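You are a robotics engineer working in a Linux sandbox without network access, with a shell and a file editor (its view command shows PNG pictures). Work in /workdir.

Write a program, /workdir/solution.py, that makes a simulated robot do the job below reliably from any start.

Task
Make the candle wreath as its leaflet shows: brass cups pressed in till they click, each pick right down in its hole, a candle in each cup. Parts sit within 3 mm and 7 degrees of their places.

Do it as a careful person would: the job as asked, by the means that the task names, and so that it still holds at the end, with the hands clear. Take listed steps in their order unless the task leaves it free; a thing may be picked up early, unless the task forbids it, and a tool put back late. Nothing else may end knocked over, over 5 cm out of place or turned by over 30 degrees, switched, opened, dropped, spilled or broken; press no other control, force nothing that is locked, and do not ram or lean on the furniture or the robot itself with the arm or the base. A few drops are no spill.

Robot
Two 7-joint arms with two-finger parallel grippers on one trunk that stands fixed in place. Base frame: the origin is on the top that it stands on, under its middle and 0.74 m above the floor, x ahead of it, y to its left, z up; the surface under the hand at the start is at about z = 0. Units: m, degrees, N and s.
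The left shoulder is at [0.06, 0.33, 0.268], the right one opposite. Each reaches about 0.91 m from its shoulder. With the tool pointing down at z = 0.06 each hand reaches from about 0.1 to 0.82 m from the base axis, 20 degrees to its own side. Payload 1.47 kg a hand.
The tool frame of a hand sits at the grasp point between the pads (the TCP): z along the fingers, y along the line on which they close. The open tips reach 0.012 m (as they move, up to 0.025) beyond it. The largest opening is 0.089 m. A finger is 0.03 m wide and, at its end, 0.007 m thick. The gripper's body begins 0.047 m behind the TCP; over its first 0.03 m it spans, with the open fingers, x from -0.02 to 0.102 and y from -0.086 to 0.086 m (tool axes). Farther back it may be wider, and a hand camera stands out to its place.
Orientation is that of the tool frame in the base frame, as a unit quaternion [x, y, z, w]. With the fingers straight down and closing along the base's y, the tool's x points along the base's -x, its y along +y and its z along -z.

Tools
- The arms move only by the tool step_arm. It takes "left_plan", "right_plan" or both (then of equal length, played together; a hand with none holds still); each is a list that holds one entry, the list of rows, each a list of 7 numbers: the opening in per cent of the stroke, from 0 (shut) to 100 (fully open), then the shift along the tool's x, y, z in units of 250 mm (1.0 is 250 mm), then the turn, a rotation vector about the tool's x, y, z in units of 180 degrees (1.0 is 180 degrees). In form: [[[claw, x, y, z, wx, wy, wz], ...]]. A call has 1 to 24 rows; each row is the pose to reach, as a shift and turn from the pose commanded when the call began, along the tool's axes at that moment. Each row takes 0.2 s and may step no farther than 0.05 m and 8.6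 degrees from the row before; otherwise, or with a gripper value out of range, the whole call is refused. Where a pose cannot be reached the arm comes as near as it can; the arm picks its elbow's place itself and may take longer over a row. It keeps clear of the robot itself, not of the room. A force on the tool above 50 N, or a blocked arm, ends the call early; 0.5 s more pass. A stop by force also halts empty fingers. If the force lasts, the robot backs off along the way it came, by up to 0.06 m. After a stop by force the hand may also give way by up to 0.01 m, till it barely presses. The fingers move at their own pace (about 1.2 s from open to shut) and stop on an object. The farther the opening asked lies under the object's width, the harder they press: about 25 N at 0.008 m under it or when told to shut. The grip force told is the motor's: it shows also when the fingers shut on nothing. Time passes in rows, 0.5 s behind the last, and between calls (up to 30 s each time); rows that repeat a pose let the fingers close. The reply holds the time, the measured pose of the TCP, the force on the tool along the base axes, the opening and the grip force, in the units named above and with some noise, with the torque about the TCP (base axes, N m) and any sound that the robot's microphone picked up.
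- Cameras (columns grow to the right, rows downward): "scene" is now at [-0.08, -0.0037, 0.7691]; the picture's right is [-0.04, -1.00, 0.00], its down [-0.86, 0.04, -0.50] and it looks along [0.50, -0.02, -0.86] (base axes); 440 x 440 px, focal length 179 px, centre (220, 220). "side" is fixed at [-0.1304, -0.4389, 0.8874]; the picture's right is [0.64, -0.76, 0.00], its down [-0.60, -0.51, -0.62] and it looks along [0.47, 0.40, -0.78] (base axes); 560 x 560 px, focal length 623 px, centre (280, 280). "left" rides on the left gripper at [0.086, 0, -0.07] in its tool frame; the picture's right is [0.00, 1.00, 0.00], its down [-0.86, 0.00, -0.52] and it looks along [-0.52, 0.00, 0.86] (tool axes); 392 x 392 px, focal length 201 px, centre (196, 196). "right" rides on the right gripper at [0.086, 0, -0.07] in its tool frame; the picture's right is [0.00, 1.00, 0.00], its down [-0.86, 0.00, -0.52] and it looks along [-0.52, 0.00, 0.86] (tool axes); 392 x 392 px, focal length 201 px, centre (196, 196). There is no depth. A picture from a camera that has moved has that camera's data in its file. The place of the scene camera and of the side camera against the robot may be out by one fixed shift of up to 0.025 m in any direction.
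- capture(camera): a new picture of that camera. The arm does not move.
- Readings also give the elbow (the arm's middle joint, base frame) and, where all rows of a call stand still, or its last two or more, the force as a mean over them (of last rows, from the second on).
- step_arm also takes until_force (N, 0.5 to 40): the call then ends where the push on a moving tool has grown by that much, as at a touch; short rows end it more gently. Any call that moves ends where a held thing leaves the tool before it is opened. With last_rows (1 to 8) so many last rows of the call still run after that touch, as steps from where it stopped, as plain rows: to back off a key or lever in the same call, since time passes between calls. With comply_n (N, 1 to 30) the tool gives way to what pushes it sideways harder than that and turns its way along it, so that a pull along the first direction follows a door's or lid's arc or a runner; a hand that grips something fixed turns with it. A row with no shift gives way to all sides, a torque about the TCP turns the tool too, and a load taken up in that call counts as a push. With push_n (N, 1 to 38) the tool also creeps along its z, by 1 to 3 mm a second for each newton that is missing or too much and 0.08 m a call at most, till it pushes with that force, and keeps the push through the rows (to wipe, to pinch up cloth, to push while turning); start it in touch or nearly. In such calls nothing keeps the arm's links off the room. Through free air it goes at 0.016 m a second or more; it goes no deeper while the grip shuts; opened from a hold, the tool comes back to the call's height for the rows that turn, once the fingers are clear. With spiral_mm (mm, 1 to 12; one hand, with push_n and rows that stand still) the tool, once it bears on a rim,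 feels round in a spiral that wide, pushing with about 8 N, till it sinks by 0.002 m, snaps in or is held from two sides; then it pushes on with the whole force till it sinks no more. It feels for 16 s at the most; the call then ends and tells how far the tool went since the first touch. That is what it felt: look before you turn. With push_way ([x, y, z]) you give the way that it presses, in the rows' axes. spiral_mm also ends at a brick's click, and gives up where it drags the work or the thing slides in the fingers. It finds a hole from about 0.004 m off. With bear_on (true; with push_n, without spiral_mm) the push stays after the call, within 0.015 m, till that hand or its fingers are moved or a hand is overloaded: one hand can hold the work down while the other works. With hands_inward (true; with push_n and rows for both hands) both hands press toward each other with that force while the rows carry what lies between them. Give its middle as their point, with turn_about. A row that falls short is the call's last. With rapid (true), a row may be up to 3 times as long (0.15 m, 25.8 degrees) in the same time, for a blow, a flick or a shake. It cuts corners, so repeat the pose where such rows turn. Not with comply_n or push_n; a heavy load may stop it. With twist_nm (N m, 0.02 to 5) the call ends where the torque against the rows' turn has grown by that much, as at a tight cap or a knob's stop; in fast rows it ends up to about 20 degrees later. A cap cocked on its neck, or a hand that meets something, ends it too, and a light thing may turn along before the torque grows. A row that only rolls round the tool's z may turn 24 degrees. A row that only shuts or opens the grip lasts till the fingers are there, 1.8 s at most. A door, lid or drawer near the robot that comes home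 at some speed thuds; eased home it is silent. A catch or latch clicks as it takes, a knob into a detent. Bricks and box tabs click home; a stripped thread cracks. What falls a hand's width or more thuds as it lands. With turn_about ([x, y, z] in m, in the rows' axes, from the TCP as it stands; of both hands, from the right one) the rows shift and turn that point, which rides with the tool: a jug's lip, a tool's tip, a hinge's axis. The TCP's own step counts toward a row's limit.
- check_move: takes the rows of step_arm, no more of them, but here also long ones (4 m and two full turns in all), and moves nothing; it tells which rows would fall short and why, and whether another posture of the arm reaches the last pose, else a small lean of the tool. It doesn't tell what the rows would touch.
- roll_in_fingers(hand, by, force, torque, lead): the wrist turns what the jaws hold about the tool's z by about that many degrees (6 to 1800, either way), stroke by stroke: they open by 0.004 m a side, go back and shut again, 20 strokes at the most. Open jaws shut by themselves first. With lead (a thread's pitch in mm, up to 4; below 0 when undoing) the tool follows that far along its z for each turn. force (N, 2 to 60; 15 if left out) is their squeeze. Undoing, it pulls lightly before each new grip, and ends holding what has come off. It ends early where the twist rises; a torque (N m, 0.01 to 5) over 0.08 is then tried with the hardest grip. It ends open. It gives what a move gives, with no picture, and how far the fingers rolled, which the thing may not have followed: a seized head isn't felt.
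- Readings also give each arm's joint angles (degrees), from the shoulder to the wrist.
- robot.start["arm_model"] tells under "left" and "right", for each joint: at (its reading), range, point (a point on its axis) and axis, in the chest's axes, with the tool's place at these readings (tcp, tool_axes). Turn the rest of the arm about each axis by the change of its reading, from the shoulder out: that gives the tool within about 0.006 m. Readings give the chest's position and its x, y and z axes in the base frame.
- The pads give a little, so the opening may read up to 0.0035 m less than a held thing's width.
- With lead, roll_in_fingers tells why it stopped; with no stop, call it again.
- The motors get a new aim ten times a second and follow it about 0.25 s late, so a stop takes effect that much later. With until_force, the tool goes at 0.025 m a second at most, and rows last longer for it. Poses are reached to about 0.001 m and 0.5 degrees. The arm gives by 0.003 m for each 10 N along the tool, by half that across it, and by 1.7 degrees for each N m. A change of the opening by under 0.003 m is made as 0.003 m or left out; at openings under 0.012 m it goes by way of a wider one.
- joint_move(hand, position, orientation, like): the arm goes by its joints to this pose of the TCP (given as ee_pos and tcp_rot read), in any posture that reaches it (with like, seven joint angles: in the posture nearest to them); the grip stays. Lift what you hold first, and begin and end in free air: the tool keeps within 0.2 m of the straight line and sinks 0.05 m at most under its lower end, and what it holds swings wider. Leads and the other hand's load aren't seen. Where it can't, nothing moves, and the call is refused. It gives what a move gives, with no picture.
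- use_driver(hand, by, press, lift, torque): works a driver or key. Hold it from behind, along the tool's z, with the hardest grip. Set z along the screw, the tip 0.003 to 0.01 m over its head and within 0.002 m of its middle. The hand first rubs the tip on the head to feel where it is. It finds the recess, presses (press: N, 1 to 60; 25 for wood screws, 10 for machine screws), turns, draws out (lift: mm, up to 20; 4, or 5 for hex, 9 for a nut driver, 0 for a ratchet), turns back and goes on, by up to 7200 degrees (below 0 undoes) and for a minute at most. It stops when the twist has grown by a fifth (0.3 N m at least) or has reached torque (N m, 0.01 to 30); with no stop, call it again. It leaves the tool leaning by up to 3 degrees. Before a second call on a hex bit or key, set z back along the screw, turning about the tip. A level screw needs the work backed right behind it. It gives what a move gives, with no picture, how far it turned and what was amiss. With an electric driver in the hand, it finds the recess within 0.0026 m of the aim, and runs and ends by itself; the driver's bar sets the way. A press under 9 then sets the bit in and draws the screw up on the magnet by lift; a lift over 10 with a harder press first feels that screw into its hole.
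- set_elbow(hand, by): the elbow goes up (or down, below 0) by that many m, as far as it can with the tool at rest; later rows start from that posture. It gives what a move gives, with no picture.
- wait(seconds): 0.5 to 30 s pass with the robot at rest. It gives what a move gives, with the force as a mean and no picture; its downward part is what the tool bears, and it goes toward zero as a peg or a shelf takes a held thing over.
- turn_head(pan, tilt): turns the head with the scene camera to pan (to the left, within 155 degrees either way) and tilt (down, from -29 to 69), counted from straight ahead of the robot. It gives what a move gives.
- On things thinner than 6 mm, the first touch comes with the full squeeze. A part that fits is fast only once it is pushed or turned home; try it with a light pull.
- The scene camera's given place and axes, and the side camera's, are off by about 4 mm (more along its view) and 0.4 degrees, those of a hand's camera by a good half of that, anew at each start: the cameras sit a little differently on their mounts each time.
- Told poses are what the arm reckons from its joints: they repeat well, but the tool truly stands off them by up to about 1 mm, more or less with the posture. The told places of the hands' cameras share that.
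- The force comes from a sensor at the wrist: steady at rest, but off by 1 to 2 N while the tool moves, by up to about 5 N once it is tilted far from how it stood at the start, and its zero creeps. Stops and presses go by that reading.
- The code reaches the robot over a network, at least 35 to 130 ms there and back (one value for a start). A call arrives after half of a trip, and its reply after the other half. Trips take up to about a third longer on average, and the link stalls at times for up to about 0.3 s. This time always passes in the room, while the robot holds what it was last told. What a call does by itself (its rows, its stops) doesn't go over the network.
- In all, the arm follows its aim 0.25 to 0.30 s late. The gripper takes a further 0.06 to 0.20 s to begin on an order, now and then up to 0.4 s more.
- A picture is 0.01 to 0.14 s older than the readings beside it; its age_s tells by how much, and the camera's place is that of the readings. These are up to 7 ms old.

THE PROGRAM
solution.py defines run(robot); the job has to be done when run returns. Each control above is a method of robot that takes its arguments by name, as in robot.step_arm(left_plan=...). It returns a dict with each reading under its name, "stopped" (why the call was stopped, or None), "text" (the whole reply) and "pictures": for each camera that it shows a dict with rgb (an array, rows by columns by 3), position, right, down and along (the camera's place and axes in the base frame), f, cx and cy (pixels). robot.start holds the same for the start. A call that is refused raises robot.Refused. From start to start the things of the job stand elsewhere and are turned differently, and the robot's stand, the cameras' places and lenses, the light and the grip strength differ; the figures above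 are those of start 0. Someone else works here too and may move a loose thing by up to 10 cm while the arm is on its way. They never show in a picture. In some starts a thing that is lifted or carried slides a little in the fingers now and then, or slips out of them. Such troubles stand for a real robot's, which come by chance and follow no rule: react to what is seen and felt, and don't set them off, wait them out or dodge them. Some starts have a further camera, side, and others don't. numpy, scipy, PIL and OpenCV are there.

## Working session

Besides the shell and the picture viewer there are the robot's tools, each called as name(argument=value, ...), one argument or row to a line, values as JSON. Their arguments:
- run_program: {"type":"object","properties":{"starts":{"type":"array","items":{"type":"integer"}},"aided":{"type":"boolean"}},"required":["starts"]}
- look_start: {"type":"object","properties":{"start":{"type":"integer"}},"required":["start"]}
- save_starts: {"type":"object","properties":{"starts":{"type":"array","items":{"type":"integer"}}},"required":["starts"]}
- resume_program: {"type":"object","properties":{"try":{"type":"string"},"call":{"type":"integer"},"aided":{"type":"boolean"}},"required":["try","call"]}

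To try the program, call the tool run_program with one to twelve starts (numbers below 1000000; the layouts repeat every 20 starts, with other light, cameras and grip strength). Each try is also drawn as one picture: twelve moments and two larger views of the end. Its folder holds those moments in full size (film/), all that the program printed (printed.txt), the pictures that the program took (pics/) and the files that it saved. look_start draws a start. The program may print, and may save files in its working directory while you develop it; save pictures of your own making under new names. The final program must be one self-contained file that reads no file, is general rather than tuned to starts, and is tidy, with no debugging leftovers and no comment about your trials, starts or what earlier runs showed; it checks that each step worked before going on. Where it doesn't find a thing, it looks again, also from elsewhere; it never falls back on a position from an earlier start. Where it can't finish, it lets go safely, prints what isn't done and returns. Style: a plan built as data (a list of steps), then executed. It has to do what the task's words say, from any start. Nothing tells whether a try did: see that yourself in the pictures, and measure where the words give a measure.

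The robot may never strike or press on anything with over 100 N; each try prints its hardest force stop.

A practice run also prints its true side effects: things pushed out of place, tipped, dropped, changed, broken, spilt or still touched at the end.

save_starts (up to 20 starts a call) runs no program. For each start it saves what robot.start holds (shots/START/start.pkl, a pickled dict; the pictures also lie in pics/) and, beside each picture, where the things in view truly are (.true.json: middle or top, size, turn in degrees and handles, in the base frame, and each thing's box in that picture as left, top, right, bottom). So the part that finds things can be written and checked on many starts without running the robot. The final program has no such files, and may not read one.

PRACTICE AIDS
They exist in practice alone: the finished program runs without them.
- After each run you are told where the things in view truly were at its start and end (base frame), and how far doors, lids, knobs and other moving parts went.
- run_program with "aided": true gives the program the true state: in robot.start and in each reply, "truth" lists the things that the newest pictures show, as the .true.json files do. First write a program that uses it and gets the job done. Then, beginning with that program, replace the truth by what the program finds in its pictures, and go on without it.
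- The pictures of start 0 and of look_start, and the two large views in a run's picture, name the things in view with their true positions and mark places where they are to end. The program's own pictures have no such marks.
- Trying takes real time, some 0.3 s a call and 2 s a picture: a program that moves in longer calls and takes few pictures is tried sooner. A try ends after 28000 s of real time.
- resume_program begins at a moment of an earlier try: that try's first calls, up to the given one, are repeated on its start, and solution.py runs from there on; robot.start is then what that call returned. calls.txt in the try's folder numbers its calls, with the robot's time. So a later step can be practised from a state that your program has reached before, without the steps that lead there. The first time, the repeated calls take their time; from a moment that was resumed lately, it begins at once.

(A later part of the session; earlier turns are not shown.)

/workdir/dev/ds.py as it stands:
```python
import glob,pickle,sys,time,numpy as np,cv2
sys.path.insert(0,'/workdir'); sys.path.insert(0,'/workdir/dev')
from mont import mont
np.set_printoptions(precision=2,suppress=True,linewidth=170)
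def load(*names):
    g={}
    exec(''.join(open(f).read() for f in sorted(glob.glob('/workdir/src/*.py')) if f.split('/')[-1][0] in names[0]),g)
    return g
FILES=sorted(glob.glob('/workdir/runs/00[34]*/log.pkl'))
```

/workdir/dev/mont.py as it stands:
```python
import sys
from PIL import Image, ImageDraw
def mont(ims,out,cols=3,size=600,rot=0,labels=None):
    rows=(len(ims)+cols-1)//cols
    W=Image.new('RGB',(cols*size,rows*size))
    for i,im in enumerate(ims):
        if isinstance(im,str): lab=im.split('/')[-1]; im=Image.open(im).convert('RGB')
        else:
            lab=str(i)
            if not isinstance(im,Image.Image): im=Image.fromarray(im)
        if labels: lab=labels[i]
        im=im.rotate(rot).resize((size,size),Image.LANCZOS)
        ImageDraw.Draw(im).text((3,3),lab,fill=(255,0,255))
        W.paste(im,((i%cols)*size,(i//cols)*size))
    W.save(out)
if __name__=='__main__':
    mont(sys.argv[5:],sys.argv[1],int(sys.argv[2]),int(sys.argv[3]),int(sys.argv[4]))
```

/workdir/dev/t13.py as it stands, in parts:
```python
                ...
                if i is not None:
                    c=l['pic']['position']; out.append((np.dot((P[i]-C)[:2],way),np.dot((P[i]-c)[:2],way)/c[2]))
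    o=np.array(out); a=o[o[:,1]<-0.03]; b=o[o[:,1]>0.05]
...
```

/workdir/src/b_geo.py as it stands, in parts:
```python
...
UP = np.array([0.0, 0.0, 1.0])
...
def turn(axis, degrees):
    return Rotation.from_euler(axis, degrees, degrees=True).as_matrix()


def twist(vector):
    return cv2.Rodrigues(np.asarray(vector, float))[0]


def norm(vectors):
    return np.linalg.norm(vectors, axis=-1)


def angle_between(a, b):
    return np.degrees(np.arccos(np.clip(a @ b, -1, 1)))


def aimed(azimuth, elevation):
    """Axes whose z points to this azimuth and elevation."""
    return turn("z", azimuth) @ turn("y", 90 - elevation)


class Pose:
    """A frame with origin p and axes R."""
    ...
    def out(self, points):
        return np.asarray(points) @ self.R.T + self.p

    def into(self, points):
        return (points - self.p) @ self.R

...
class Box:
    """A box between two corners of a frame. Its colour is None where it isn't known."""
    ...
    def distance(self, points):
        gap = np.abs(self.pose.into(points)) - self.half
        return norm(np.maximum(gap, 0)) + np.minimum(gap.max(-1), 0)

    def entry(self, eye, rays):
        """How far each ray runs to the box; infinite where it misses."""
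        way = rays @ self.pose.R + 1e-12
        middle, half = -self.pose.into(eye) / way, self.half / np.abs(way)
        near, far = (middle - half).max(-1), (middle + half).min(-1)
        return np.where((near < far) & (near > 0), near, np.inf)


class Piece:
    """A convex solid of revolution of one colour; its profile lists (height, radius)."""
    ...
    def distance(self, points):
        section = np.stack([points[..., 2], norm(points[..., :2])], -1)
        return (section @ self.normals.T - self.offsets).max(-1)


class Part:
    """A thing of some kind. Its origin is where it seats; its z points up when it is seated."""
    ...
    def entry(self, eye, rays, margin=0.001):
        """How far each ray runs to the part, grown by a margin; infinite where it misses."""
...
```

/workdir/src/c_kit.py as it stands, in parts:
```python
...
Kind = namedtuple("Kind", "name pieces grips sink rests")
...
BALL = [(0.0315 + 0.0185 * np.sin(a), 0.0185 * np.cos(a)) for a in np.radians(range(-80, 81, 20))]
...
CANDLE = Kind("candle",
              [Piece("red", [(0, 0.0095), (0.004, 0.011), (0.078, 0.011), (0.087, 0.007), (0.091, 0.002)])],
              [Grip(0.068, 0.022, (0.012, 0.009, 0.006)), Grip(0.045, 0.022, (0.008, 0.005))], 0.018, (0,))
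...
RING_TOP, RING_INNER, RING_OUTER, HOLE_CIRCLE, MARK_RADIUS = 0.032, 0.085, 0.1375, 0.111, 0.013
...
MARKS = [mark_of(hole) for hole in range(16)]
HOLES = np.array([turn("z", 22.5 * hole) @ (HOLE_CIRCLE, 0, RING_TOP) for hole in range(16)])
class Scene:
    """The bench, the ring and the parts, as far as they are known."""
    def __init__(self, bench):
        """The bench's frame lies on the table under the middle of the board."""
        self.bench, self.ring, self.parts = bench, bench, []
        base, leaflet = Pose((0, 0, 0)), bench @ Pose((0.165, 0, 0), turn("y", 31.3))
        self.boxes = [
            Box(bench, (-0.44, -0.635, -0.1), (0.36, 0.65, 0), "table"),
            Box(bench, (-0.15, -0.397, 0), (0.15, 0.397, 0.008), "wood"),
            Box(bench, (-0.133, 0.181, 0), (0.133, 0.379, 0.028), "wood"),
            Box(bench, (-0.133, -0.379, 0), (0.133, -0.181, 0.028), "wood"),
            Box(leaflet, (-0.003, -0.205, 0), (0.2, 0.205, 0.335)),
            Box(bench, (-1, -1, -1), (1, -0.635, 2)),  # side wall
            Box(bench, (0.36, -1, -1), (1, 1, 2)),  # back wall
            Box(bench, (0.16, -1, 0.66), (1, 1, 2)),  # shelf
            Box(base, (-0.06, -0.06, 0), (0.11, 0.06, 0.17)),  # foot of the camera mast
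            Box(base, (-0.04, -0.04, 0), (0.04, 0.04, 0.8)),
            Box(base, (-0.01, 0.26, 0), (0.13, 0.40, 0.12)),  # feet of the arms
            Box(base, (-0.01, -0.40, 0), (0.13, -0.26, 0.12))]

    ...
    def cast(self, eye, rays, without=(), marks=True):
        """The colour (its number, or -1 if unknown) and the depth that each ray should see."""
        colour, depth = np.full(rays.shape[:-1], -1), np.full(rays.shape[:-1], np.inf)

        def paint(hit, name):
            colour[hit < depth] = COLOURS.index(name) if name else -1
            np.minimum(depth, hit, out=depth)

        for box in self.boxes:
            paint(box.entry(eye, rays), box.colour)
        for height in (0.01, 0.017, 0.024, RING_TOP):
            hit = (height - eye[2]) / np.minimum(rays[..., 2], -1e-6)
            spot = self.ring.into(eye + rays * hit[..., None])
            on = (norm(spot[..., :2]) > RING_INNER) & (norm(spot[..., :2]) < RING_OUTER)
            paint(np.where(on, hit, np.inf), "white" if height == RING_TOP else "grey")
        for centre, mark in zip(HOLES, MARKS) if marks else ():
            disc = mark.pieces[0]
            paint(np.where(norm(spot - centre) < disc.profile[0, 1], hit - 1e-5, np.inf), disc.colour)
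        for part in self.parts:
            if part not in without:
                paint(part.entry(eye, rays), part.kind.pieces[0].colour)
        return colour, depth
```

```bash
cd /workdir; python - <<'E'
import re
s=open('src/c_kit.py').read()
s=s.replace('Pose((0.165, 0, 0), turn("y", 31.3))','Pose((0.17, 0, 0), turn("y", 31))')
s=s.replace('(-0.44, -0.635, -0.1)','(-0.42, -0.635, -0.1)').replace('(-0.15, -0.397, 0), (0.15, 0.397, 0.008)','(-0.165, -0.4, 0), (0.165, 0.4, 0.008)')
s=s.replace('(-0.003, -0.205, 0), (0.2, 0.205, 0.335)','(-0.003, -0.213, 0), (0.2, 0.213, 0.335)').replace('"white" if height == RING_TOP else "grey"','"white" if height == RING_TOP else "shade"')
open('src/c_kit.py','w').write(s)
s=open('src/b_geo.py').read()
s=s.replace('''        way = rays @ self.pose.R + 1e-12
        middle, half = -self.pose.into(eye) / way, self.half / np.abs(way)
        near, far = (middle - half).max(-1), (middle + half).min(-1)
''','''        way = np.tensordot(self.pose.R.T, rays.T, 1) + 1e-12
        start = self.pose.into(eye)
        near = np.max([-s / w - h / abs(w) for s, h, w in zip(start, self.half, way)], 0).T
        far = np.min([-s / w + h / abs(w) for s, h, w in zip(start, self.half, way)], 0).T
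''').replace('return np.linalg.norm(vectors, axis=-1)','return np.sqrt(np.einsum("...i,...i", vectors, vectors))')
open('src/b_geo.py','w').write(s)
E
cat > src/d_vis.py <<'E'
# ---------------------------------------------------------------------------------- seeing

# Shades of each colour, with the ring's top as white: the mean and the spread of
# (log red/green, log blue/green, log green).
SHADES = {
    "table": [((-0.14, 0.17, -0.35), (0.035, 0.05, 0.35))],
    "wood": [((0.12, -0.21, -0.25), (0.035, 0.06, 0.25)), ((0.16, -0.27, -0.8), (0.045, 0.08, 0.3))],
    "white": [((0.0, 0.0, 0.0), (0.03, 0.04, 0.25))],
    "shade": [((0.08, -0.1, -0.75), (0.035, 0.05, 0.3))],
    "dark": [((0.15, -0.24, -1.7), (0.08, 0.13, 0.35))],
    "gold": [((0.41, -0.9, -0.35), (0.07, 0.2, 0.2)), ((0.3, -1.15, -0.7), (0.09, 0.25, 0.4)),
             ((0.45, -1.7, -1.3), (0.12, 0.35, 0.45)), ((0.55, -1.0, -2.1), (0.15, 0.3, 0.4)),
             ((0.15, -0.75, -0.1), (0.08, 0.15, 0.25)), ((0.02, -0.4, 0.25), (0.04, 0.15, 0.15))],
    "green": [((-0.52, -0.72, -0.45), (0.12, 0.16, 0.25)), ((-0.42, -0.8, -1.1), (0.17, 0.22, 0.5))],
    "teal": [((-0.3, 0.04, -0.12), (0.05, 0.04, 0.2)), ((-0.31, 0.0, -0.7), (0.06, 0.05, 0.35)),
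             ((-0.25, -0.04, -1.4), (0.08, 0.07, 0.35))],
    "grey": [((-0.01, 0.07, -0.9), (0.035, 0.045, 0.4)), ((0.02, 0.04, -1.6), (0.05, 0.06, 0.45))],
    "red": [((0.93, -0.13, -1.4), (0.15, 0.13, 0.4)), ((0.55, -0.05, -0.9), (0.13, 0.1, 0.3))]}
COLOURS = list(SHADES)

Match = namedtuple("Match", "score seen")


class View:
    """A picture and its camera. `error` corrects the told camera pose; `hand` hides some of it."""

    def __init__(self, picture, error=np.zeros(6), white=200.0, hand=()):
        axes = np.stack([picture[name] for name in ("right", "down", "along")], 1)
        self.told = Pose(picture["position"], Rotation.from_matrix(axes).as_matrix())
        self.focal, self.middle = picture["f"], np.array([picture["cx"], picture["cy"]]) - 0.5
        self.rgb = cv2.GaussianBlur(picture["rgb"].astype(np.float32), (0, 0), 0.6)
        self.size = np.array(self.rgb.shape[1::-1])
        self.white, self.hand = white, hand
        self.correct(error)

    def correct(self, error):
        self.camera = self.told @ Pose(error[:3], twist(error[3:]))

    def project(self, points):
        local = self.camera.into(points)
        return local[..., :2] / np.maximum(local[..., 2:], 0.01) * self.focal + self.middle

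    def rays(self, pixels):
        flat = (pixels - self.middle) / self.focal
        local = np.concatenate([flat, np.ones_like(flat[..., :1])], -1)
        return local / norm(local)[..., None] @ self.camera.R.T

    def sample(self, points):
        """The colours at a grid of points."""
        return cv2.remap(self.rgb, self.project(points).astype(np.float32), None, cv2.INTER_LINEAR,
                         borderMode=cv2.BORDER_REPLICATE)

    def misfit(self, pixels):
        """For each colour, how badly these pixels fit it."""
        level = np.log(self.rgb[pixels[..., 1], pixels[..., 0]] / self.white + 0.03)
        red, green, blue = np.moveaxis(level, -1, 0)
        tone = np.stack([red - green, blue - green, green], -1)
        gaps = [np.min([norm((tone - mean) / spread) for mean, spread in shades], 0)
                for shades in SHADES.values()]
        return np.minimum(3 * np.log1p(np.square(gaps) / 4), 8)


class Patch:
    """A window of a view that tells, pixel by pixel, what speaks for a colour (up to 1) or against
    it (down to -1), beyond what the scene already explains. It surrounds a part, if one is given."""

    def __init__(self, view, scene, part=None, without=(), margin=0.008):
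        self.view, low, high, self.stride = view, np.zeros(2), view.size, 2
        if part:
            outline = view.project(part.points)
            border = margin * view.focal / norm(part.centre - view.camera.p) + 4
            low = np.clip(outline.min(0) - border, 0, view.size - 2)
            high = np.clip(outline.max(0) + border, low + 2, view.size)
            self.stride = 1 + int(np.sqrt(np.prod(high - low)) / 110)
        spans = [np.arange(int(a), int(b), self.stride) for a, b in zip(low, high)]
        self.pixels = np.stack(np.meshgrid(*spans), -1)
        eye, rays = view.camera.p, view.rays(self.pixels)
        colour, depth = scene.cast(eye, rays, [part, *without], not part or part.kind.name != "mark")
        for box in view.hand:
            colour[np.isfinite(box.entry(eye, rays))] = -1
        if part:
            front = part.entry(eye, rays, 0.003)
            colour[np.isfinite(front) & (front > depth + 0.002)] = -1
        self.known, self.misfit = colour >= 0, view.misfit(self.pixels)
        self.expected = np.array([cv2.dilate(np.uint8(colour == n), np.ones((3, 3))) > 0
                                  for n in range(len(COLOURS))])
        self.cache = {}

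    def odds(self, colour):
        if colour not in self.cache:
            n = COLOURS.index(colour)
            others = self.misfit + np.where(self.expected, 0, 2.5)
            others[n][~self.expected[n]] = np.inf
            self.cache[colour] = np.clip((others.min(0) - self.misfit[n]) / 2.5, -1, 1) * self.known
        return self.cache[colour]

    def cover(self, kind, pose, blur=1.5, grow=0.0):
        """For each of the kind's colours, how far it covers each pixel in this pose."""
        free, result = 1.0, {}
        toward = pose.z @ (self.view.camera.p - pose.p)
        for piece in sorted(kind.pieces, key=lambda piece: -piece.height * toward):
            points = self.view.project(pose.out(piece.points))
            hull = points[cv2.convexHull(points.astype(np.float32), returnPoints=False)[:, 0]]
            sides = np.roll(hull, -1, 0) - hull
            normals = sides[:, ::-1] * (1, -1) / (norm(sides)[:, None] + 1e-9)
            across = normals[:, :1] * self.pixels[0, :, 0] - (normals * hull).sum(1)[:, None]
            outside = (across[:, None] + (normals[:, 1:] * self.pixels[:, 0, 1])[..., None]).max(0)
            share = np.clip(0.5 - (outside - grow) / (blur * self.stride), 0, 1)
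            result[piece.colour] = result.get(piece.colour, 0) + free * share
            free = free * (1 - share)
        return result

    def gain(self, kind, pose):
        """How much of the window the part would explain in this pose."""
        return sum((share * self.odds(colour)).sum() for colour, share in self.cover(kind, pose).items())


def match(kind, pose, patches):
    """How well the part's main colour fills its outline and no more, and how much of it shows."""
    colour, hit, wrong, seen = kind.pieces[0].colour, 0.0, 1e-9, 0.0
    for patch in patches:
        odds, cover = patch.odds(colour), patch.cover(kind, pose)
        rim = sum(patch.cover(kind, pose, grow=5).values()) - sum(cover.values())
        weight = 1 / max(cover[colour].sum(), 100)
        hit += weight * (cover[colour] * np.maximum(odds, 0)).sum()
        wrong += weight * (cover[colour] * np.maximum(-odds, 0) + rim * np.maximum(odds, 0)).sum()
        seen = max(seen, weight * (cover[colour] * np.abs(odds)).sum())
    return Match(hit / (hit + wrong), seen)


def fit(kind, pose, patches, shifts, tilts=(0, 0, 0), axes=np.eye(3), blurs=(4, 1.5)):
    """The pose that suits the patches best, within these spreads (m, degrees) along the axes."""
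    spread = np.concatenate([shifts, np.radians(tilts), [0.5]])
    free, pivot = spread > 0, pose.out(UP * kind.pieces[0].height)

    def posed(x):
        change = np.zeros(7)
        change[free] = x * spread[free]
        rotation = twist(axes @ change[3:6])
        return Pose(pivot + axes @ change[:3] + rotation @ (pose.p - pivot), rotation @ pose.R), change[6]

    def residuals(x, blur):
        trial, grow = posed(x)
        return np.concatenate([x] + [
            (0.4 * patch.stride * np.sqrt(np.abs(odds)) * (share - (odds > 0))).ravel()
            for patch in patches for colour, share in patch.cover(kind, trial, blur, grow).items()
            for odds in [patch.odds(colour)]])

    x = np.zeros(free.sum())
    for blur in blurs:
        for _ in range(12):
            now = residuals(x, blur)
            slopes = np.array([(residuals(x + 1e-3 * way, blur) - now) / 1e-3 for way in np.eye(len(x))])
            step = -np.linalg.solve(slopes @ slopes.T, slopes @ now)
            best = min((1, 2.5), key=lambda gain: np.sum(residuals(x + gain * step, blur) ** 2))
            x = x + best * step
            if np.sum((step @ slopes) ** 2) < 0.05 * blur:
                break
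    return posed(x)[0]


def fit_loose(kind, centre, views, scene, without=()):
    """The pose of a part that lies near this point in any way, and how well it matches."""
    height = kind.pieces[0].height
    blob = Kind("blob", [Piece(kind.pieces[0].colour, np.array(BALL) - (0.0315, 0))], [], 0, ())
    reach = 0.045 if kind is CANDLE else 0.025
    patches = [Patch(view, scene, Part(blob, Pose(centre)), without, reach) for view in views]
    centre = fit(blob, Pose(centre), patches, (0.02, 0.02, 0.02), blurs=(5,)).p
    ways = [aimed(azimuth, elevation) for elevation in kind.rests for azimuth in range(0, 360, 20)]
    poses = [Pose(centre - height * R[:, 2], R) for R in [*ways, aimed(0, 90), aimed(0, -90)]]
    poses.sort(key=lambda pose: -sum(patch.gain(kind, pose) for patch in patches))
    distinct = []
    for pose in poses:
        if len(distinct) < 4 and all(angle_between(pose.z, other.z) > 50 for other in distinct):
            distinct.append(pose)
    poses = [fit(kind, pose, patches, (0.01,) * 3, (25,) * 3, blurs=(3,)) for pose in distinct]
    pose = max(poses, key=lambda pose: sum(patch.gain(kind, pose) for patch in patches))
    patches = [Patch(view, scene, Part(kind, pose), without) for view in views]
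    pose = fit(kind, pose, patches, (0.005,) * 3, (15,) * 3, blurs=(1.5,))
    return pose, match(kind, pose, patches)


def blobs(patch, colour, scene):
    """Where patches of this colour lie that the scene doesn't explain, the largest first."""
    mask = cv2.morphologyEx(np.uint8(patch.odds(colour) > 0.4), cv2.MORPH_OPEN, np.ones((2, 2)))
    mask = cv2.morphologyEx(mask, cv2.MORPH_CLOSE, np.ones((3, 3)))
    count, labels = cv2.connectedComponents(mask)
    eye, found = patch.view.camera.p, []
    for n in range(1, count):
        ray = patch.view.rays(patch.pixels[labels == n].mean(0))
        depth = scene.cast(eye, ray[None], scene.parts)[1][0] + 0.016 / min(ray[2], -0.1)
        area = (labels == n).sum() * (patch.stride * depth / patch.view.focal) ** 2
        if 0.00025 < area < 0.008 and depth < 0.55:
            found.append((area, eye + ray * depth))
    return [point for _, point in sorted(found, key=lambda blob: -blob[0])]


def ring_template(yaw, pitch):
    """The ring as seen from above, in log colours."""
    span = np.arange(-0.15, 0.15 + pitch / 2, pitch)
    grid = np.stack(np.broadcast_arrays(span[:, None], span, RING_TOP), -1) @ turn("z", yaw)
    radius = norm(grid[..., :2])
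    names = np.where((radius > RING_INNER) & (radius < RING_OUTER), "white", "wood")
    for centre, mark in zip(HOLES, MARKS):
        for disc in mark.pieces:
            names[norm(grid - centre) < disc.profile[0, 1]] = disc.colour
    image = np.zeros(grid.shape, np.float32)
    for name, (((red, blue, green), _), *_) in SHADES.items():
        image[names == name] = (green + red, green, green + blue)
    return cv2.GaussianBlur(image, (0, 0), 0.8)


def find_ring(view, near, reach, yaws, pitch=0.003):
    """How well the ring matches in the view at best, and its pose there."""
    span = np.arange(-reach - 0.15, reach + 0.15, pitch)
    grid = np.stack(np.broadcast_arrays(near[0] + span[:, None], near[1] + span, RING_TOP), -1)
    image, best = np.log(view.sample(grid) + 10), (-1, None)
    for yaw in yaws:
        template = ring_template(yaw, pitch)
        scores = cv2.matchTemplate(image, template, cv2.TM_CCOEFF_NORMED)
        row, column = np.array(np.unravel_index(scores.argmax(), scores.shape)) + len(template) // 2
        if scores.max() > best[0]:
            best = scores.max(), Pose(grid[row, column] * (1, 1, 0), turn("z", yaw))
    return best


def find_mark(view, scene, hole, spread=0.003):
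    """Where the hole's middle is, or None if too little of its mark shows."""
    mark = Part(MARKS[hole], Pose(scene.ring.out(HOLES[hole])))
    patches = [Patch(view, scene, mark, margin=spread)]
    pose = fit(mark.kind, mark.pose, patches, (spread, spread, 0), blurs=(2.5, 1.2))
    quality = match(mark.kind, pose, patches)
    return pose.p if quality.score > 0.6 and quality.seen > 0.4 else None


def calibrate(views, ring):
    """From views of the ring: the camera's mounting error, its white, and the ring's pose."""
    yaw = np.degrees(np.arctan2(ring.R[1, 0], ring.R[0, 0]))
    rings = [find_ring(view, ring.p, 0.045, yaw + np.arange(-4, 5, 2), 0.0015)[1] for view in views]
    blank = HOLES[:, None] * np.array([(1.17, 1.17, 1), (0.83, 0.83, 1)])
    white = np.median([view.sample(pose.out(blank)) for view, pose in zip(views, rings)], (0, 1, 2))
    sightings = []
    for view, pose in zip(views, rings):
        view.white, scene = white, Scene(pose)
        found = {hole: find_mark(view, scene, hole, 0.005) for hole in range(16)}
        holes = [hole for hole, point in found.items() if point is not None]
        sightings.append((HOLES[holes], view.project(np.reshape([found[hole] for hole in holes], (-1, 3)))))

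    def residuals(x):
        pose, errors = Pose((x[0], x[1], 0), twist(UP * x[2])), [x[3:6] / 0.005, x[6:] / 0.008]
        for view, (holes, pixels) in zip(views, sightings):
            view.correct(x[3:])
            errors.append((view.project(pose.out(holes)) - pixels).ravel())
        return np.concatenate(errors)

    start = [*rings[0].p[:2], np.radians(yaw), 0, 0, 0, 0, 0, 0]
    x = least_squares(residuals, start, loss="soft_l1", f_scale=0.3, x_scale=0.01).x
    errors = np.abs(residuals(x)[6:])
    if len(errors) < 40 or np.median(errors) > 0.5:
        return None
    return x[3:], white, Pose((x[0], x[1], 0), twist(UP * x[2]))


E
cat > src/e_hand.py <<'E'
# ---------------------------------------------------------------------------------- the arms

STROKE = 0.0888
CAMERA, SIGHT = np.array([0.086, 0, -0.07]), np.array([-0.518, 0, 0.855])  # in the tool's frame
# A finger from its tip back: (how far back the section ends, its thickness).
FINGER = [(0.019, 0.007), (0.036, 0.013), (0.05, 0.025), (0.075, 0.05)]


def fingertip(opening):
    """How far the fingertips reach past the TCP; they swing on an arc."""
    return np.sqrt(0.055 ** 2 - (opening / 2 - 0.0089) ** 2) - 0.03


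def finger_corners(opening, margin=0.0):
    """Two corners of each box that the fingers are made of, in the tool's frame."""
    tip, starts = fingertip(opening), [0] + [end for end, _ in FINGER]
    return [((-0.015 - margin, side * (opening / 2 - margin / 2), tip - end),
             (0.015 + margin, side * (opening / 2 + thickness + margin), tip - start + margin))
            for side in (1, -1) for start, (end, thickness) in zip(starts, FINGER)]


def hand_boxes(tool, opening):
    """What the hand hides from its own camera."""
    corners = finger_corners(opening, 0.001) + [((-0.03, -0.1, -0.08), (0.024, 0.1, -0.042))]
    return [Box(tool, low, high) for low, high in corners]


E
cat > dev/t14.py <<'E'
from ds import *
globals().update(G:=load('abcde'))
import os
if sys.argv[1]=='start':
  for s in range(20):
    st=pickle.load(open(f'shots/{s}/start.pkl','rb')); import json
    T=[t for f in glob.glob(f'shots/{s}/pics/*.true.json') for t in json.load(open(f))['things'] if t['name']=='red candle']
    C=np.array([T[0]['centre'][0]-0.105,(min(t['centre'][1] for t in T)+max(t['centre'][1] for t in T))/2,0]); t=time.time(); o=''
    for n,pic in st['pictures'].items():
        sc,p=find_ring(View(pic),(0.4,0),0.35,range(-45,46,5)); o+=' %s %.2f %s %d |'%(n,sc,((p.p-C)[:2]*1000).round(),round(np.degrees(np.arctan2(p.R[1,0],p.R[0,0]))))
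    print(s,o,round(time.time()-t,1))
else:
  for f in FILES:
    D=pickle.load(open(f,'rb')); C=D['C']; D['cal2']={}
    for h in ('left','right'):
        t=time.time()
        V=[View(l['pic'],hand=hand_boxes(Pose(l['p'],l['R']),STROKE)) for l in D['log'] if l['tag']=='ring' and l['hand']==h][1:]
        e,w,ring=D['cal2'][h]=calibrate(V,Pose(C+(0.015,-0.01,0))); x=D['cal'][h]
        D['cal2'][h]=(e,w,ring.p,ring.R)
        print(f[14:25],h[0],(ring.p-C)*1e3,(x[:2]-C[:2])*1e3,np.degrees(ring.R[1,0]).round(2),e*1e3,(e-x[5:])*1e3,w.round(),round(time.time()-t,1))
    pickle.dump(D,open(f,'wb'))
E
python dev/t14.py start; python dev/t14.py cal
```

```text
0  scene 0.66 [ 8. -5.] 0 | right 0.47 [-1. -2.] 0 | left 0.62 [5. 1.] 0 | side 0.70 [11. -2.] 0 | 1.3
1  scene 0.68 [ 15. -13.] 0 | right 0.74 [-3.  5.] 0 | left 0.66 [3. 2.] 0 | side 0.65 [ 6. -1.] 0 | 1.3
2  scene 0.70 [12.  8.] 0 | right 0.42 [3. 2.] 0 | left 0.64 [0. 2.] 0 | side 0.32 [18. -4.] 0 | 1.3
3  scene 0.71 [14. 21.] 0 | right 0.53 [2. 0.] 0 | left 0.43 [-1.  3.] 0 | side 0.70 [ 8. -9.] 0 | 1.3
4  scene 0.72 [ 9. -1.] 0 | right 0.43 [0. 2.] 0 | left 0.71 [-3.  2.] 0 | side 0.66 [12. 11.] 0 | 1.3
5  scene 0.61 [14.  8.] 0 | right 0.22 [ 2. -1.] 0 | left 0.42 [-1.  2.] 0 | side 0.65 [ -1. -13.] 0 | 1.3
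6  scene 0.66 [ -9. -10.] 0 | right 0.75 [0. 5.] 0 | left 0.75 [-3. -1.] 0 | side 0.59 [  0. -16.] 0 | 1.3
7  scene 0.71 [12.  2.] 0 | right 0.45 [0. 2.] 0 | left 0.77 [0. 2.] 0 | side 0.17 [15. -4.] 0 | 1.3
8  scene 0.67 [ 2. 10.] 0 | right 0.52 [-1. -2.] 0 | left 0.69 [2. 4.] 0 | side 0.72 [-1. 10.] 0 | 1.3
9  scene 0.67 [ -6. -24.] 0 | right 0.71 [ 3. -3.] 0 | left 0.55 [ 0. -3.] 0 | side 0.69 [ 3. -6.] 0 | 1.3
10  scene 0.59 [ -4. -23.] 0 | right 0.58 [-1. -2.] 0 | left 0.72 [2. 1.] 0 | side 0.71 [11. 10.] 0 | 1.3
11  scene 0.64 [ -1. -24.] 0 | right 0.38 [2. 3.] 0 | left 0.55 [-4.  3.] 0 | side 0.71 [-1.  0.] 0 | 1.3
12  scene 0.67 [ 18. -15.] 0 | right 0.73 [3. 0.] 0 | left 0.75 [-3.  3.] 0 | side 0.55 [ 21. -18.] 0 | 1.3
13  scene 0.70 [0. 2.] 0 | right 0.45 [0. 2.] 0 | left 0.71 [ 0. -1.] 0 | side 0.69 [-12. -25.] 0 | 1.3
14  scene 0.65 [ 18. -31.] 0 | right 0.45 [0. 2.] 0 | left 0.71 [ 6. -1.] 0 | side 0.75 [ -3. -16.] 0 | 1.3
15  scene 0.56 [  9. -28.] 0 | right 0.70 [ 0. -4.] 0 | left 0.58 [0. 2.] 0 | side 0.26 [  0. -13.] 0 | 1.3
16  scene 0.52 [  0. -33.] 0 | right 0.28 [3. 0.] 0 | left 0.70 [-3.  6.] 0 | side 0.70 [ 6. -3.] 0 | 1.3
17  scene 0.68 [ 3. -4.] 0 | right 0.14 [138.  44.] 10 | left 0.68 [3. 2.] 0 | side 0.64 [ 0. -7.] 0 | 1.3
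18  scene 0.64 [ 30. -12.] 0 | right 0.33 [3. 0.] 0 | left 0.70 [3. 0.] 0 | side 0.67 [  9. -18.] 0 | 1.3
19  scene 0.63 [ 12. -15.] 0 | right 0.72 [-3.  0.] 0 | left 0.74 [0. 3.] 0 | side 0.63 [ -3. -27.] 0 | 1.4
003_start0/ l [ 1.17 -0.52  0.  ] [ 1.11 -0.46] -0.17 [ 0.36  1.26 -6.92  5.61 -1.06 -2.42] [-1.3  -0.12  0.31  0.08  5.95 -3.56] [206. 199. 179.] 1.6
003_start0/ r [-0.44 -0.43  0.  ] [-0.42 -0.46] 0.15 [ 1.25 -1.63  2.4  -1.04  5.91  1.16] [-0.43 -0.27 -0.02 -1.54  2.   -2.95] [211. 204. 188.] 1.6
004_start1/ l [ 0.96 -0.59  0.  ] [ 0.97 -0.6 ] -0.17 [ 0.67 -0.63 -3.17 -0.62 -1.06 -0.49] [ 0.11  0.13  0.09  0.62 -0.55  0.16] [192. 182. 165.] 1.5
004_start1/ r [-0.78  0.41  0.  ] [-0.76  0.41] -0.03 [-3.32  1.19  3.72 -1.01  0.29  0.59] [-0.25  0.16  0.02  0.67  1.17 -1.4 ] [191. 175. 156.] 1.7
004_start12 l [0.99 1.08 0.  ] [0.98 1.08] 0.15 [-0.18  2.07 -1.56 -2.73 -0.9  -0.68] [-0.05 -0.06  0.05 -0.29  0.22 -0.3 ] [217. 196. 173.] 1.5
004_start12 r [ 0.26 -0.18  0.  ] [ 0.28 -0.17] -0.12 [-0.51  0.69 -2.55  1.58 -0.99 -0.69] [-0.65  0.15  0.08  0.74  2.95 -2.29] [198. 184. 163.] 1.6
004_start18 l [1.01 0.72 0.  ] [1.02 0.69] 0.12 [ 1.1   0.15 -3.99  3.57  2.26  1.7 ] [-0.18  0.19  0.06  0.97  0.77 -1.42] [221. 210. 193.] 1.6
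004_start18 r [-0.27 -0.43  0.  ] [-0.27 -0.43] -0.03 [ 0.07 -2.48 -2.51  0.25  0.34 -0.49] [-0.2   0.09  0.    0.25  0.93 -0.57] [226. 212. 192.] 1.5
004_start2/ l [1.65 0.4  0.  ] [1.67 0.36] -0.13 [ 0.41  1.37 -2.7  -0.36  0.19  0.38] [ 0.42  0.24  0.09  1.2  -1.97  1.19] [185. 174. 158.] 1.6
004_start2/ r [ 0.08 -0.31  0.  ] [ 0.09 -0.29] -0.05 [ 0.27 -1.68 -2.05  1.53 -1.04 -0.8 ] [-0.14  0.37  0.08  1.85  0.7  -0.27] [243. 230. 210.] 1.5
004_start6/ l [-0.91 -0.16  0.  ] [-0.91 -0.14] 0.14 [-0.92  2.21  3.7   0.4   1.33  0.74] [-0.31 -0.11  0.04 -0.59  1.53 -2.72] [215. 200. 178.] 1.6
004_start6/ r [0.55 0.5  0.  ] [0.55 0.5 ] -0.24 [-1.44  0.32  2.4  -0.68 -1.73  0.26] [ 0.4   0.24 -0.02  0.96 -1.81  1.27] [229. 217. 195.] 1.5
004_start7/ l [1.1  1.21 0.  ] [1.11 1.21] -0.02 [ 0.07  2.07 -1.23 -0.88 -0.59 -1.02] [ 0.5  -0.14  0.05 -0.71 -2.35  2.78] [189. 170. 145.] 1.7
004_start7/ r [ 0.05 -0.99  0.  ] [ 0.07 -0.99] 0.1 [-0.84  0.16  0.12  0.42 -2.07 -0.52] [-0.54  0.14  0.    0.6   2.49 -2.09] [199. 187. 167.] 1.5
004_start8/ l [-0.76  1.22  0.  ] [-0.77  1.22] 0.23 [-1.16  0.93 -2.58  3.38 -0.41 -0.23] [-0.11  0.08  0.1   0.47  0.54 -0.5 ] [214. 200. 180.] 1.6
004_start8/ r [ 0.56 -0.25  0.  ] [ 0.56 -0.26] 0.2 [ 0.53 -0.21 -0.73 -0.21  0.61 -0.13] [-0.03  0.01  0.05  0.1   0.2  -0.11] [231. 212. 189.] 1.6
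```

```bash
cd /workdir; cat >> dev/ds.py <<'E'
def draw(view,kind,pose,half=None,size=300):
    c=view.project(pose.out(np.array([0,0,kind.pieces[0].height*0.6]))); dist=np.linalg.norm(pose.p-view.camera.p)
    half=half or int((0.07 if kind.name=='candle' else 0.042)*view.focal/dist); m=np.round(c)
    im=cv2.getRectSubPix(view.rgb,(2*half+1,2*half+1),(float(m[0]),float(m[1]))); k=size/(2*half+1)
    im=cv2.resize((255*np.clip(im/255.,0,1)**0.7).astype(np.uint8),(size,size),interpolation=cv2.INTER_CUBIC)
    for pc in kind.pieces:
        uv=(view.project(pose.out(pc.points))-m+half+.5)*k-.5
        cv2.polylines(im,[cv2.convexHull((uv*16).astype(np.int32))],True,(255,0,255),1,cv2.LINE_AA,4)
    return im
def azel(z): return round(np.degrees(np.arctan2(z[1],z[0]))),round(np.degrees(np.arcsin(np.clip(z[2],-1,1))),1)
E
cat > dev/t15.py <<'E'
from ds import *
globals().update(G:=load('abcde'))
ims=[]
for f in FILES[int(sys.argv[1]):int(sys.argv[2])]:
  D=pickle.load(open(f,'rb')); C=D['C']
  for h,s in (('left',1),('right',-1)):
    e,w,p,R=D['cal2'][h]; sc=Scene(Pose(p,R)); t=time.time()
    V={tag:[View(l['pic'],e,w,hand_boxes(Pose(l['p'],l['R']),STROKE)) for l in D['log'] if l['tag']==tag and l['hand']==h] for tag in ('rack','cups')}
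    o=''; missing=[]
    for kind,q in RACK:
        part=Part(kind,Pose(sc.bench.out(np.array(q)*(1,s,1))),'racked')
        m=[match(kind,part.pose,[Patch(v,sc,part)]) for v in V['rack']]
        o+=' '+kind.name[:3]+' '+','.join('%.1f'%x.score for x in m)
        if max(x.score*(x.seen>0.4) for x in m)>0.5: sc.parts.append(part)
        else: missing.append(kind)
    print(f[14:25],h[0],o,round(time.time()-t,1))
    for kind,q in RACK: sc.parts.append(Part(kind,Pose(sc.bench.out(np.array(q)*(1,-s,1))),'racked'))
    for col in ('gold','green','teal','grey','red'):
        B=[b-C for v in V['rack'] for b in blobs(Patch(v,sc),col,sc)]
        if B: print('   blobs',col,[tuple(int(x) for x in b*1000) for b in B])
    for kind in missing:
        B=[b for v in V['rack'] for b in blobs(Patch(v,sc),kind.pieces[0].colour,sc) if (abs(b[1]-C[1])>0.3)==(kind is CUP) and s*(b[1]-C[1])>0]
        if not B: print('none'); continue
        views=V['cups'][0::2] if kind is CUP else V['rack']; t=time.time()
        pose,m=fit_loose(kind,B[0],views,sc); part=Part(kind,pose)
        print('   ',kind.name,(pose.p-C)*1e3,azel(pose.z),'%.2f %.2f'%m,'low %.1f'%(sc.distance(part.points).min()*1e3),round(time.time()-t,1))
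        for other in (CUP,SUNFLOWER):
            if other is not kind and kind.pieces[0].colour=='gold': print('       as',other.name,'%.2f %.2f'%fit_loose(other,B[0],views,sc)[1])
        if kind is CUP:
            p2,m=fit_loose(kind,B[0],V['cups'][1::2],sc); print('       2 views',(p2.p-pose.p)*1e3,angle_between(p2.z,pose.z).round(1))
        sc.parts.append(part); ims+=[draw(v,kind,pose,size=200) for v in views]
mont(ims,'v/a.png',9,200)
E
python dev/t15.py 0 4
```

```text
003_start0/ l  box 0.9,0.9,0.9 box 0.9,0.9,0.9 euc 0.9,0.9,0.9 euc 0.9,0.9,0.9 sun 0.9,0.9,0.9 pom 0.9,0.9,0.9 can 0.9,0.8,0.9 can 0.9,0.8,0.9 bra 1.0,0.9,0.8 bra 0.0,0.0,0.0 1.3
   blobs gold [(83, 406, 15), (75, 406, 15), (78, 419, 15)]
    brass cup [ 79.85 406.41  11.07] (-76, np.float64(89.2)) 0.94 0.98 low -6.0 0.9
       as sunflower pick 0.81 1.00
       2 views [0.37 1.04 0.5 ] 7.5
003_start0/ r  box 0.9,0.9,1.0 box 0.9,1.0,1.0 euc 0.9,0.9,0.9 euc 0.9,0.9,0.9 sun 0.9,0.9,0.9 pom 0.9,0.9,1.0 can 0.9,0.9,0.9 can 0.9,0.9,0.9 bra 0.0,0.0,0.1 bra 0.0,0.0,0.0 1.4
   blobs gold [(79, -418, 15), (-55, -420, 15), (-56, -425, 15), (77, -423, 15), (-49, -427, 15), (87, -431, 15)]
    brass cup [  80.31 -411.6    13.23] (-92, np.float64(35.9)) 0.84 0.92 low -3.4 1.0
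       as sunflower pick 0.76 0.95
       2 views [ 0.08 -0.38 -0.34] 1.4
    brass cup [ -52.07 -411.14   19.46] (-89, np.float64(-11.0)) 0.80 0.94 low 0.1 1.3
       as sunflower pick 0.75 0.96
       2 views [2.69 0.16 2.62] 14.4
004_start1/ l  box 0.9,0.9,1.0 box 0.9,0.9,0.9 euc 0.9,0.9,0.9 euc 0.9,0.9,0.9 sun 0.9,0.9,0.9 pom 0.9,1.0,0.9 can 0.9,0.9,0.9 can 0.9,0.9,0.9 bra 0.0,0.0,0.0 bra 0.0,0.0,0.0 1.3
   blobs gold [(85, 424, 15), (-37, 435, 15), (80, 424, 15), (-43, 434, 15), (-42, 440, 15), (79, 428, 15)]
    brass cup [ 80.82 415.72  17.68] (83, np.float64(-10.6)) 0.81 0.92 low -1.9 1.0
       as sunflower pick 0.74 0.95
       2 views [ 0.08 -0.11  1.36] 1.3
    brass cup [-39.01 426.34  18.87] (93, np.float64(-13.8)) 0.79 0.92 low -1.0 1.3
       as sunflower pick 0.74 0.94
       2 views [ 1.61 -0.72  1.88] 4.5
004_start1/ r  box 0.9,0.9,1.0 box 0.9,0.9,1.0 euc 1.0,1.0,0.9 euc 0.9,1.0,0.9 sun 0.0,0.0,0.0 pom 1.0,0.9,0.9 can 0.9,0.9,0.9 can 0.9,0.9,0.9 bra 0.0,0.0,0.0 bra 0.0,0.0,0.0 1.2
   blobs gold [(49, -427, 15), (-63, -424, 15), (88, -151, 23), (49, -431, 15), (-63, -430, 15), (84, -161, 23), (55, -432, 15), (-57, -428, 15), (91, -163, 23)]
    sunflower pick [  61.48 -169.9    15.01] (20, np.float64(23.1)) 0.78 0.96 low -1.5 1.3
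       as brass cup 0.35 0.92
    brass cup [  52.72 -419.01   18.33] (-98, np.float64(-13.0)) 0.79 0.92 low -1.3 1.2
       as sunflower pick 0.72 0.94
       2 views [ 0.04  0.08 -0.23] 2.0
    brass cup [ -60.43 -415.52   18.86] (-90, np.float64(-12.3)) 0.78 0.94 low -0.6 1.3
       as sunflower pick 0.74 0.96
       2 views [2.33 0.47 2.31] 10.0
004_start12 l  box 0.9,0.9,1.0 box 0.9,0.9,1.0 euc 0.9,0.9,0.9 euc 0.9,0.9,0.9 sun 0.9,0.9,0.9 pom 0.9,0.9,0.9 can 0.9,0.9,0.9 can 0.9,0.9,0.9 bra 0.0,0.0,0.1 bra 0.0,0.0,0.0 1.3
   blobs gold [(-42, 408, 15), (22, 434, 15), (-51, 410, 15), (17, 433, 15), (16, 439, 15), (-50, 422, 15)]
    brass cup [-44.08 409.52  11.8 ] (-101, np.float64(89.3)) 0.96 0.98 low -5.2 1.0
       as sunflower pick 0.77 1.00
       2 views [-0.45 -0.17 -0.17] 1.6
    brass cup [ 21.02 425.74  18.21] (91, np.float64(-13.2)) 0.82 0.92 low -1.5 1.2
       as sunflower pick 0.75 0.96
       2 views [ 0.96 -1.32  3.59] 6.7
004_start12 r  box 1.0,0.9,0.9 box 0.9,0.9,1.0 euc 0.9,0.9,0.9 euc 0.9,0.9,0.9 sun 0.9,0.9,0.9 pom 0.9,0.9,1.0 can 0.9,0.9,0.9 can 0.9,0.9,0.9 bra 0.0,0.0,0.1 bra 0.9,0.9,0.9 1.3
   blobs gold [(-51, -424, 15), (-52, -429, 15), (-46, -428, 15)]
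    brass cup [ -49.02 -414.26   19.1 ] (-86, np.float64(-10.6)) 0.81 0.93 low -0.3 1.0
       as sunflower pick 0.75 0.96
       2 views [2.25 0.1  2.36] 14.0
004_start18 l  box 0.0,0.0,0.0 box 1.0,0.9,1.0 euc 0.9,0.9,0.9 euc 0.9,1.0,0.9 sun 0.9,0.9,0.9 pom 1.0,0.9,0.9 can 0.9,0.9,0.9 can 0.9,0.9,0.9 bra 0.0,0.0,0.1 bra 0.9,0.9,0.8 1.3
   blobs gold [(-37, 406, 15), (-46, 407, 15), (-44, 420, 15)]
   blobs green [(-106, 120, 23), (-115, 128, 23), (-113, 133, 23)]
    boxwood pick [-110.1   162.8    24.88] (-86, np.float64(6.3)) 0.95 0.97 low 1.6 0.5
    brass cup [-39.26 406.77  11.64] (-86, np.float64(87.4)) 0.95 0.98 low -5.5 1.1
       as sunflower pick 0.78 1.00
       2 views [-0.2  -0.23  0.39] 2.9
004_start18 r  box 1.0,0.9,1.0 box 1.0,0.9,1.0 euc 0.9,1.0,0.9 euc 0.9,0.9,0.9 sun 0.9,0.9,0.9 pom 0.9,0.9,0.9 can 0.9,0.9,0.9 can 0.9,0.9,0.9 bra 1.0,0.9,0.9 bra 0.0,0.0,0.0 1.3
   blobs gold [(16, -417, 15), (13, -424, 15), (23, -427, 15)]
    brass cup [  18.55 -417.76   12.41] (-30, np.float64(87.7)) 0.94 0.95 low -4.7 1.0
       as sunflower pick 0.79 0.98
       2 views [ 0.06 -0.01 -0.56] 2.1
```

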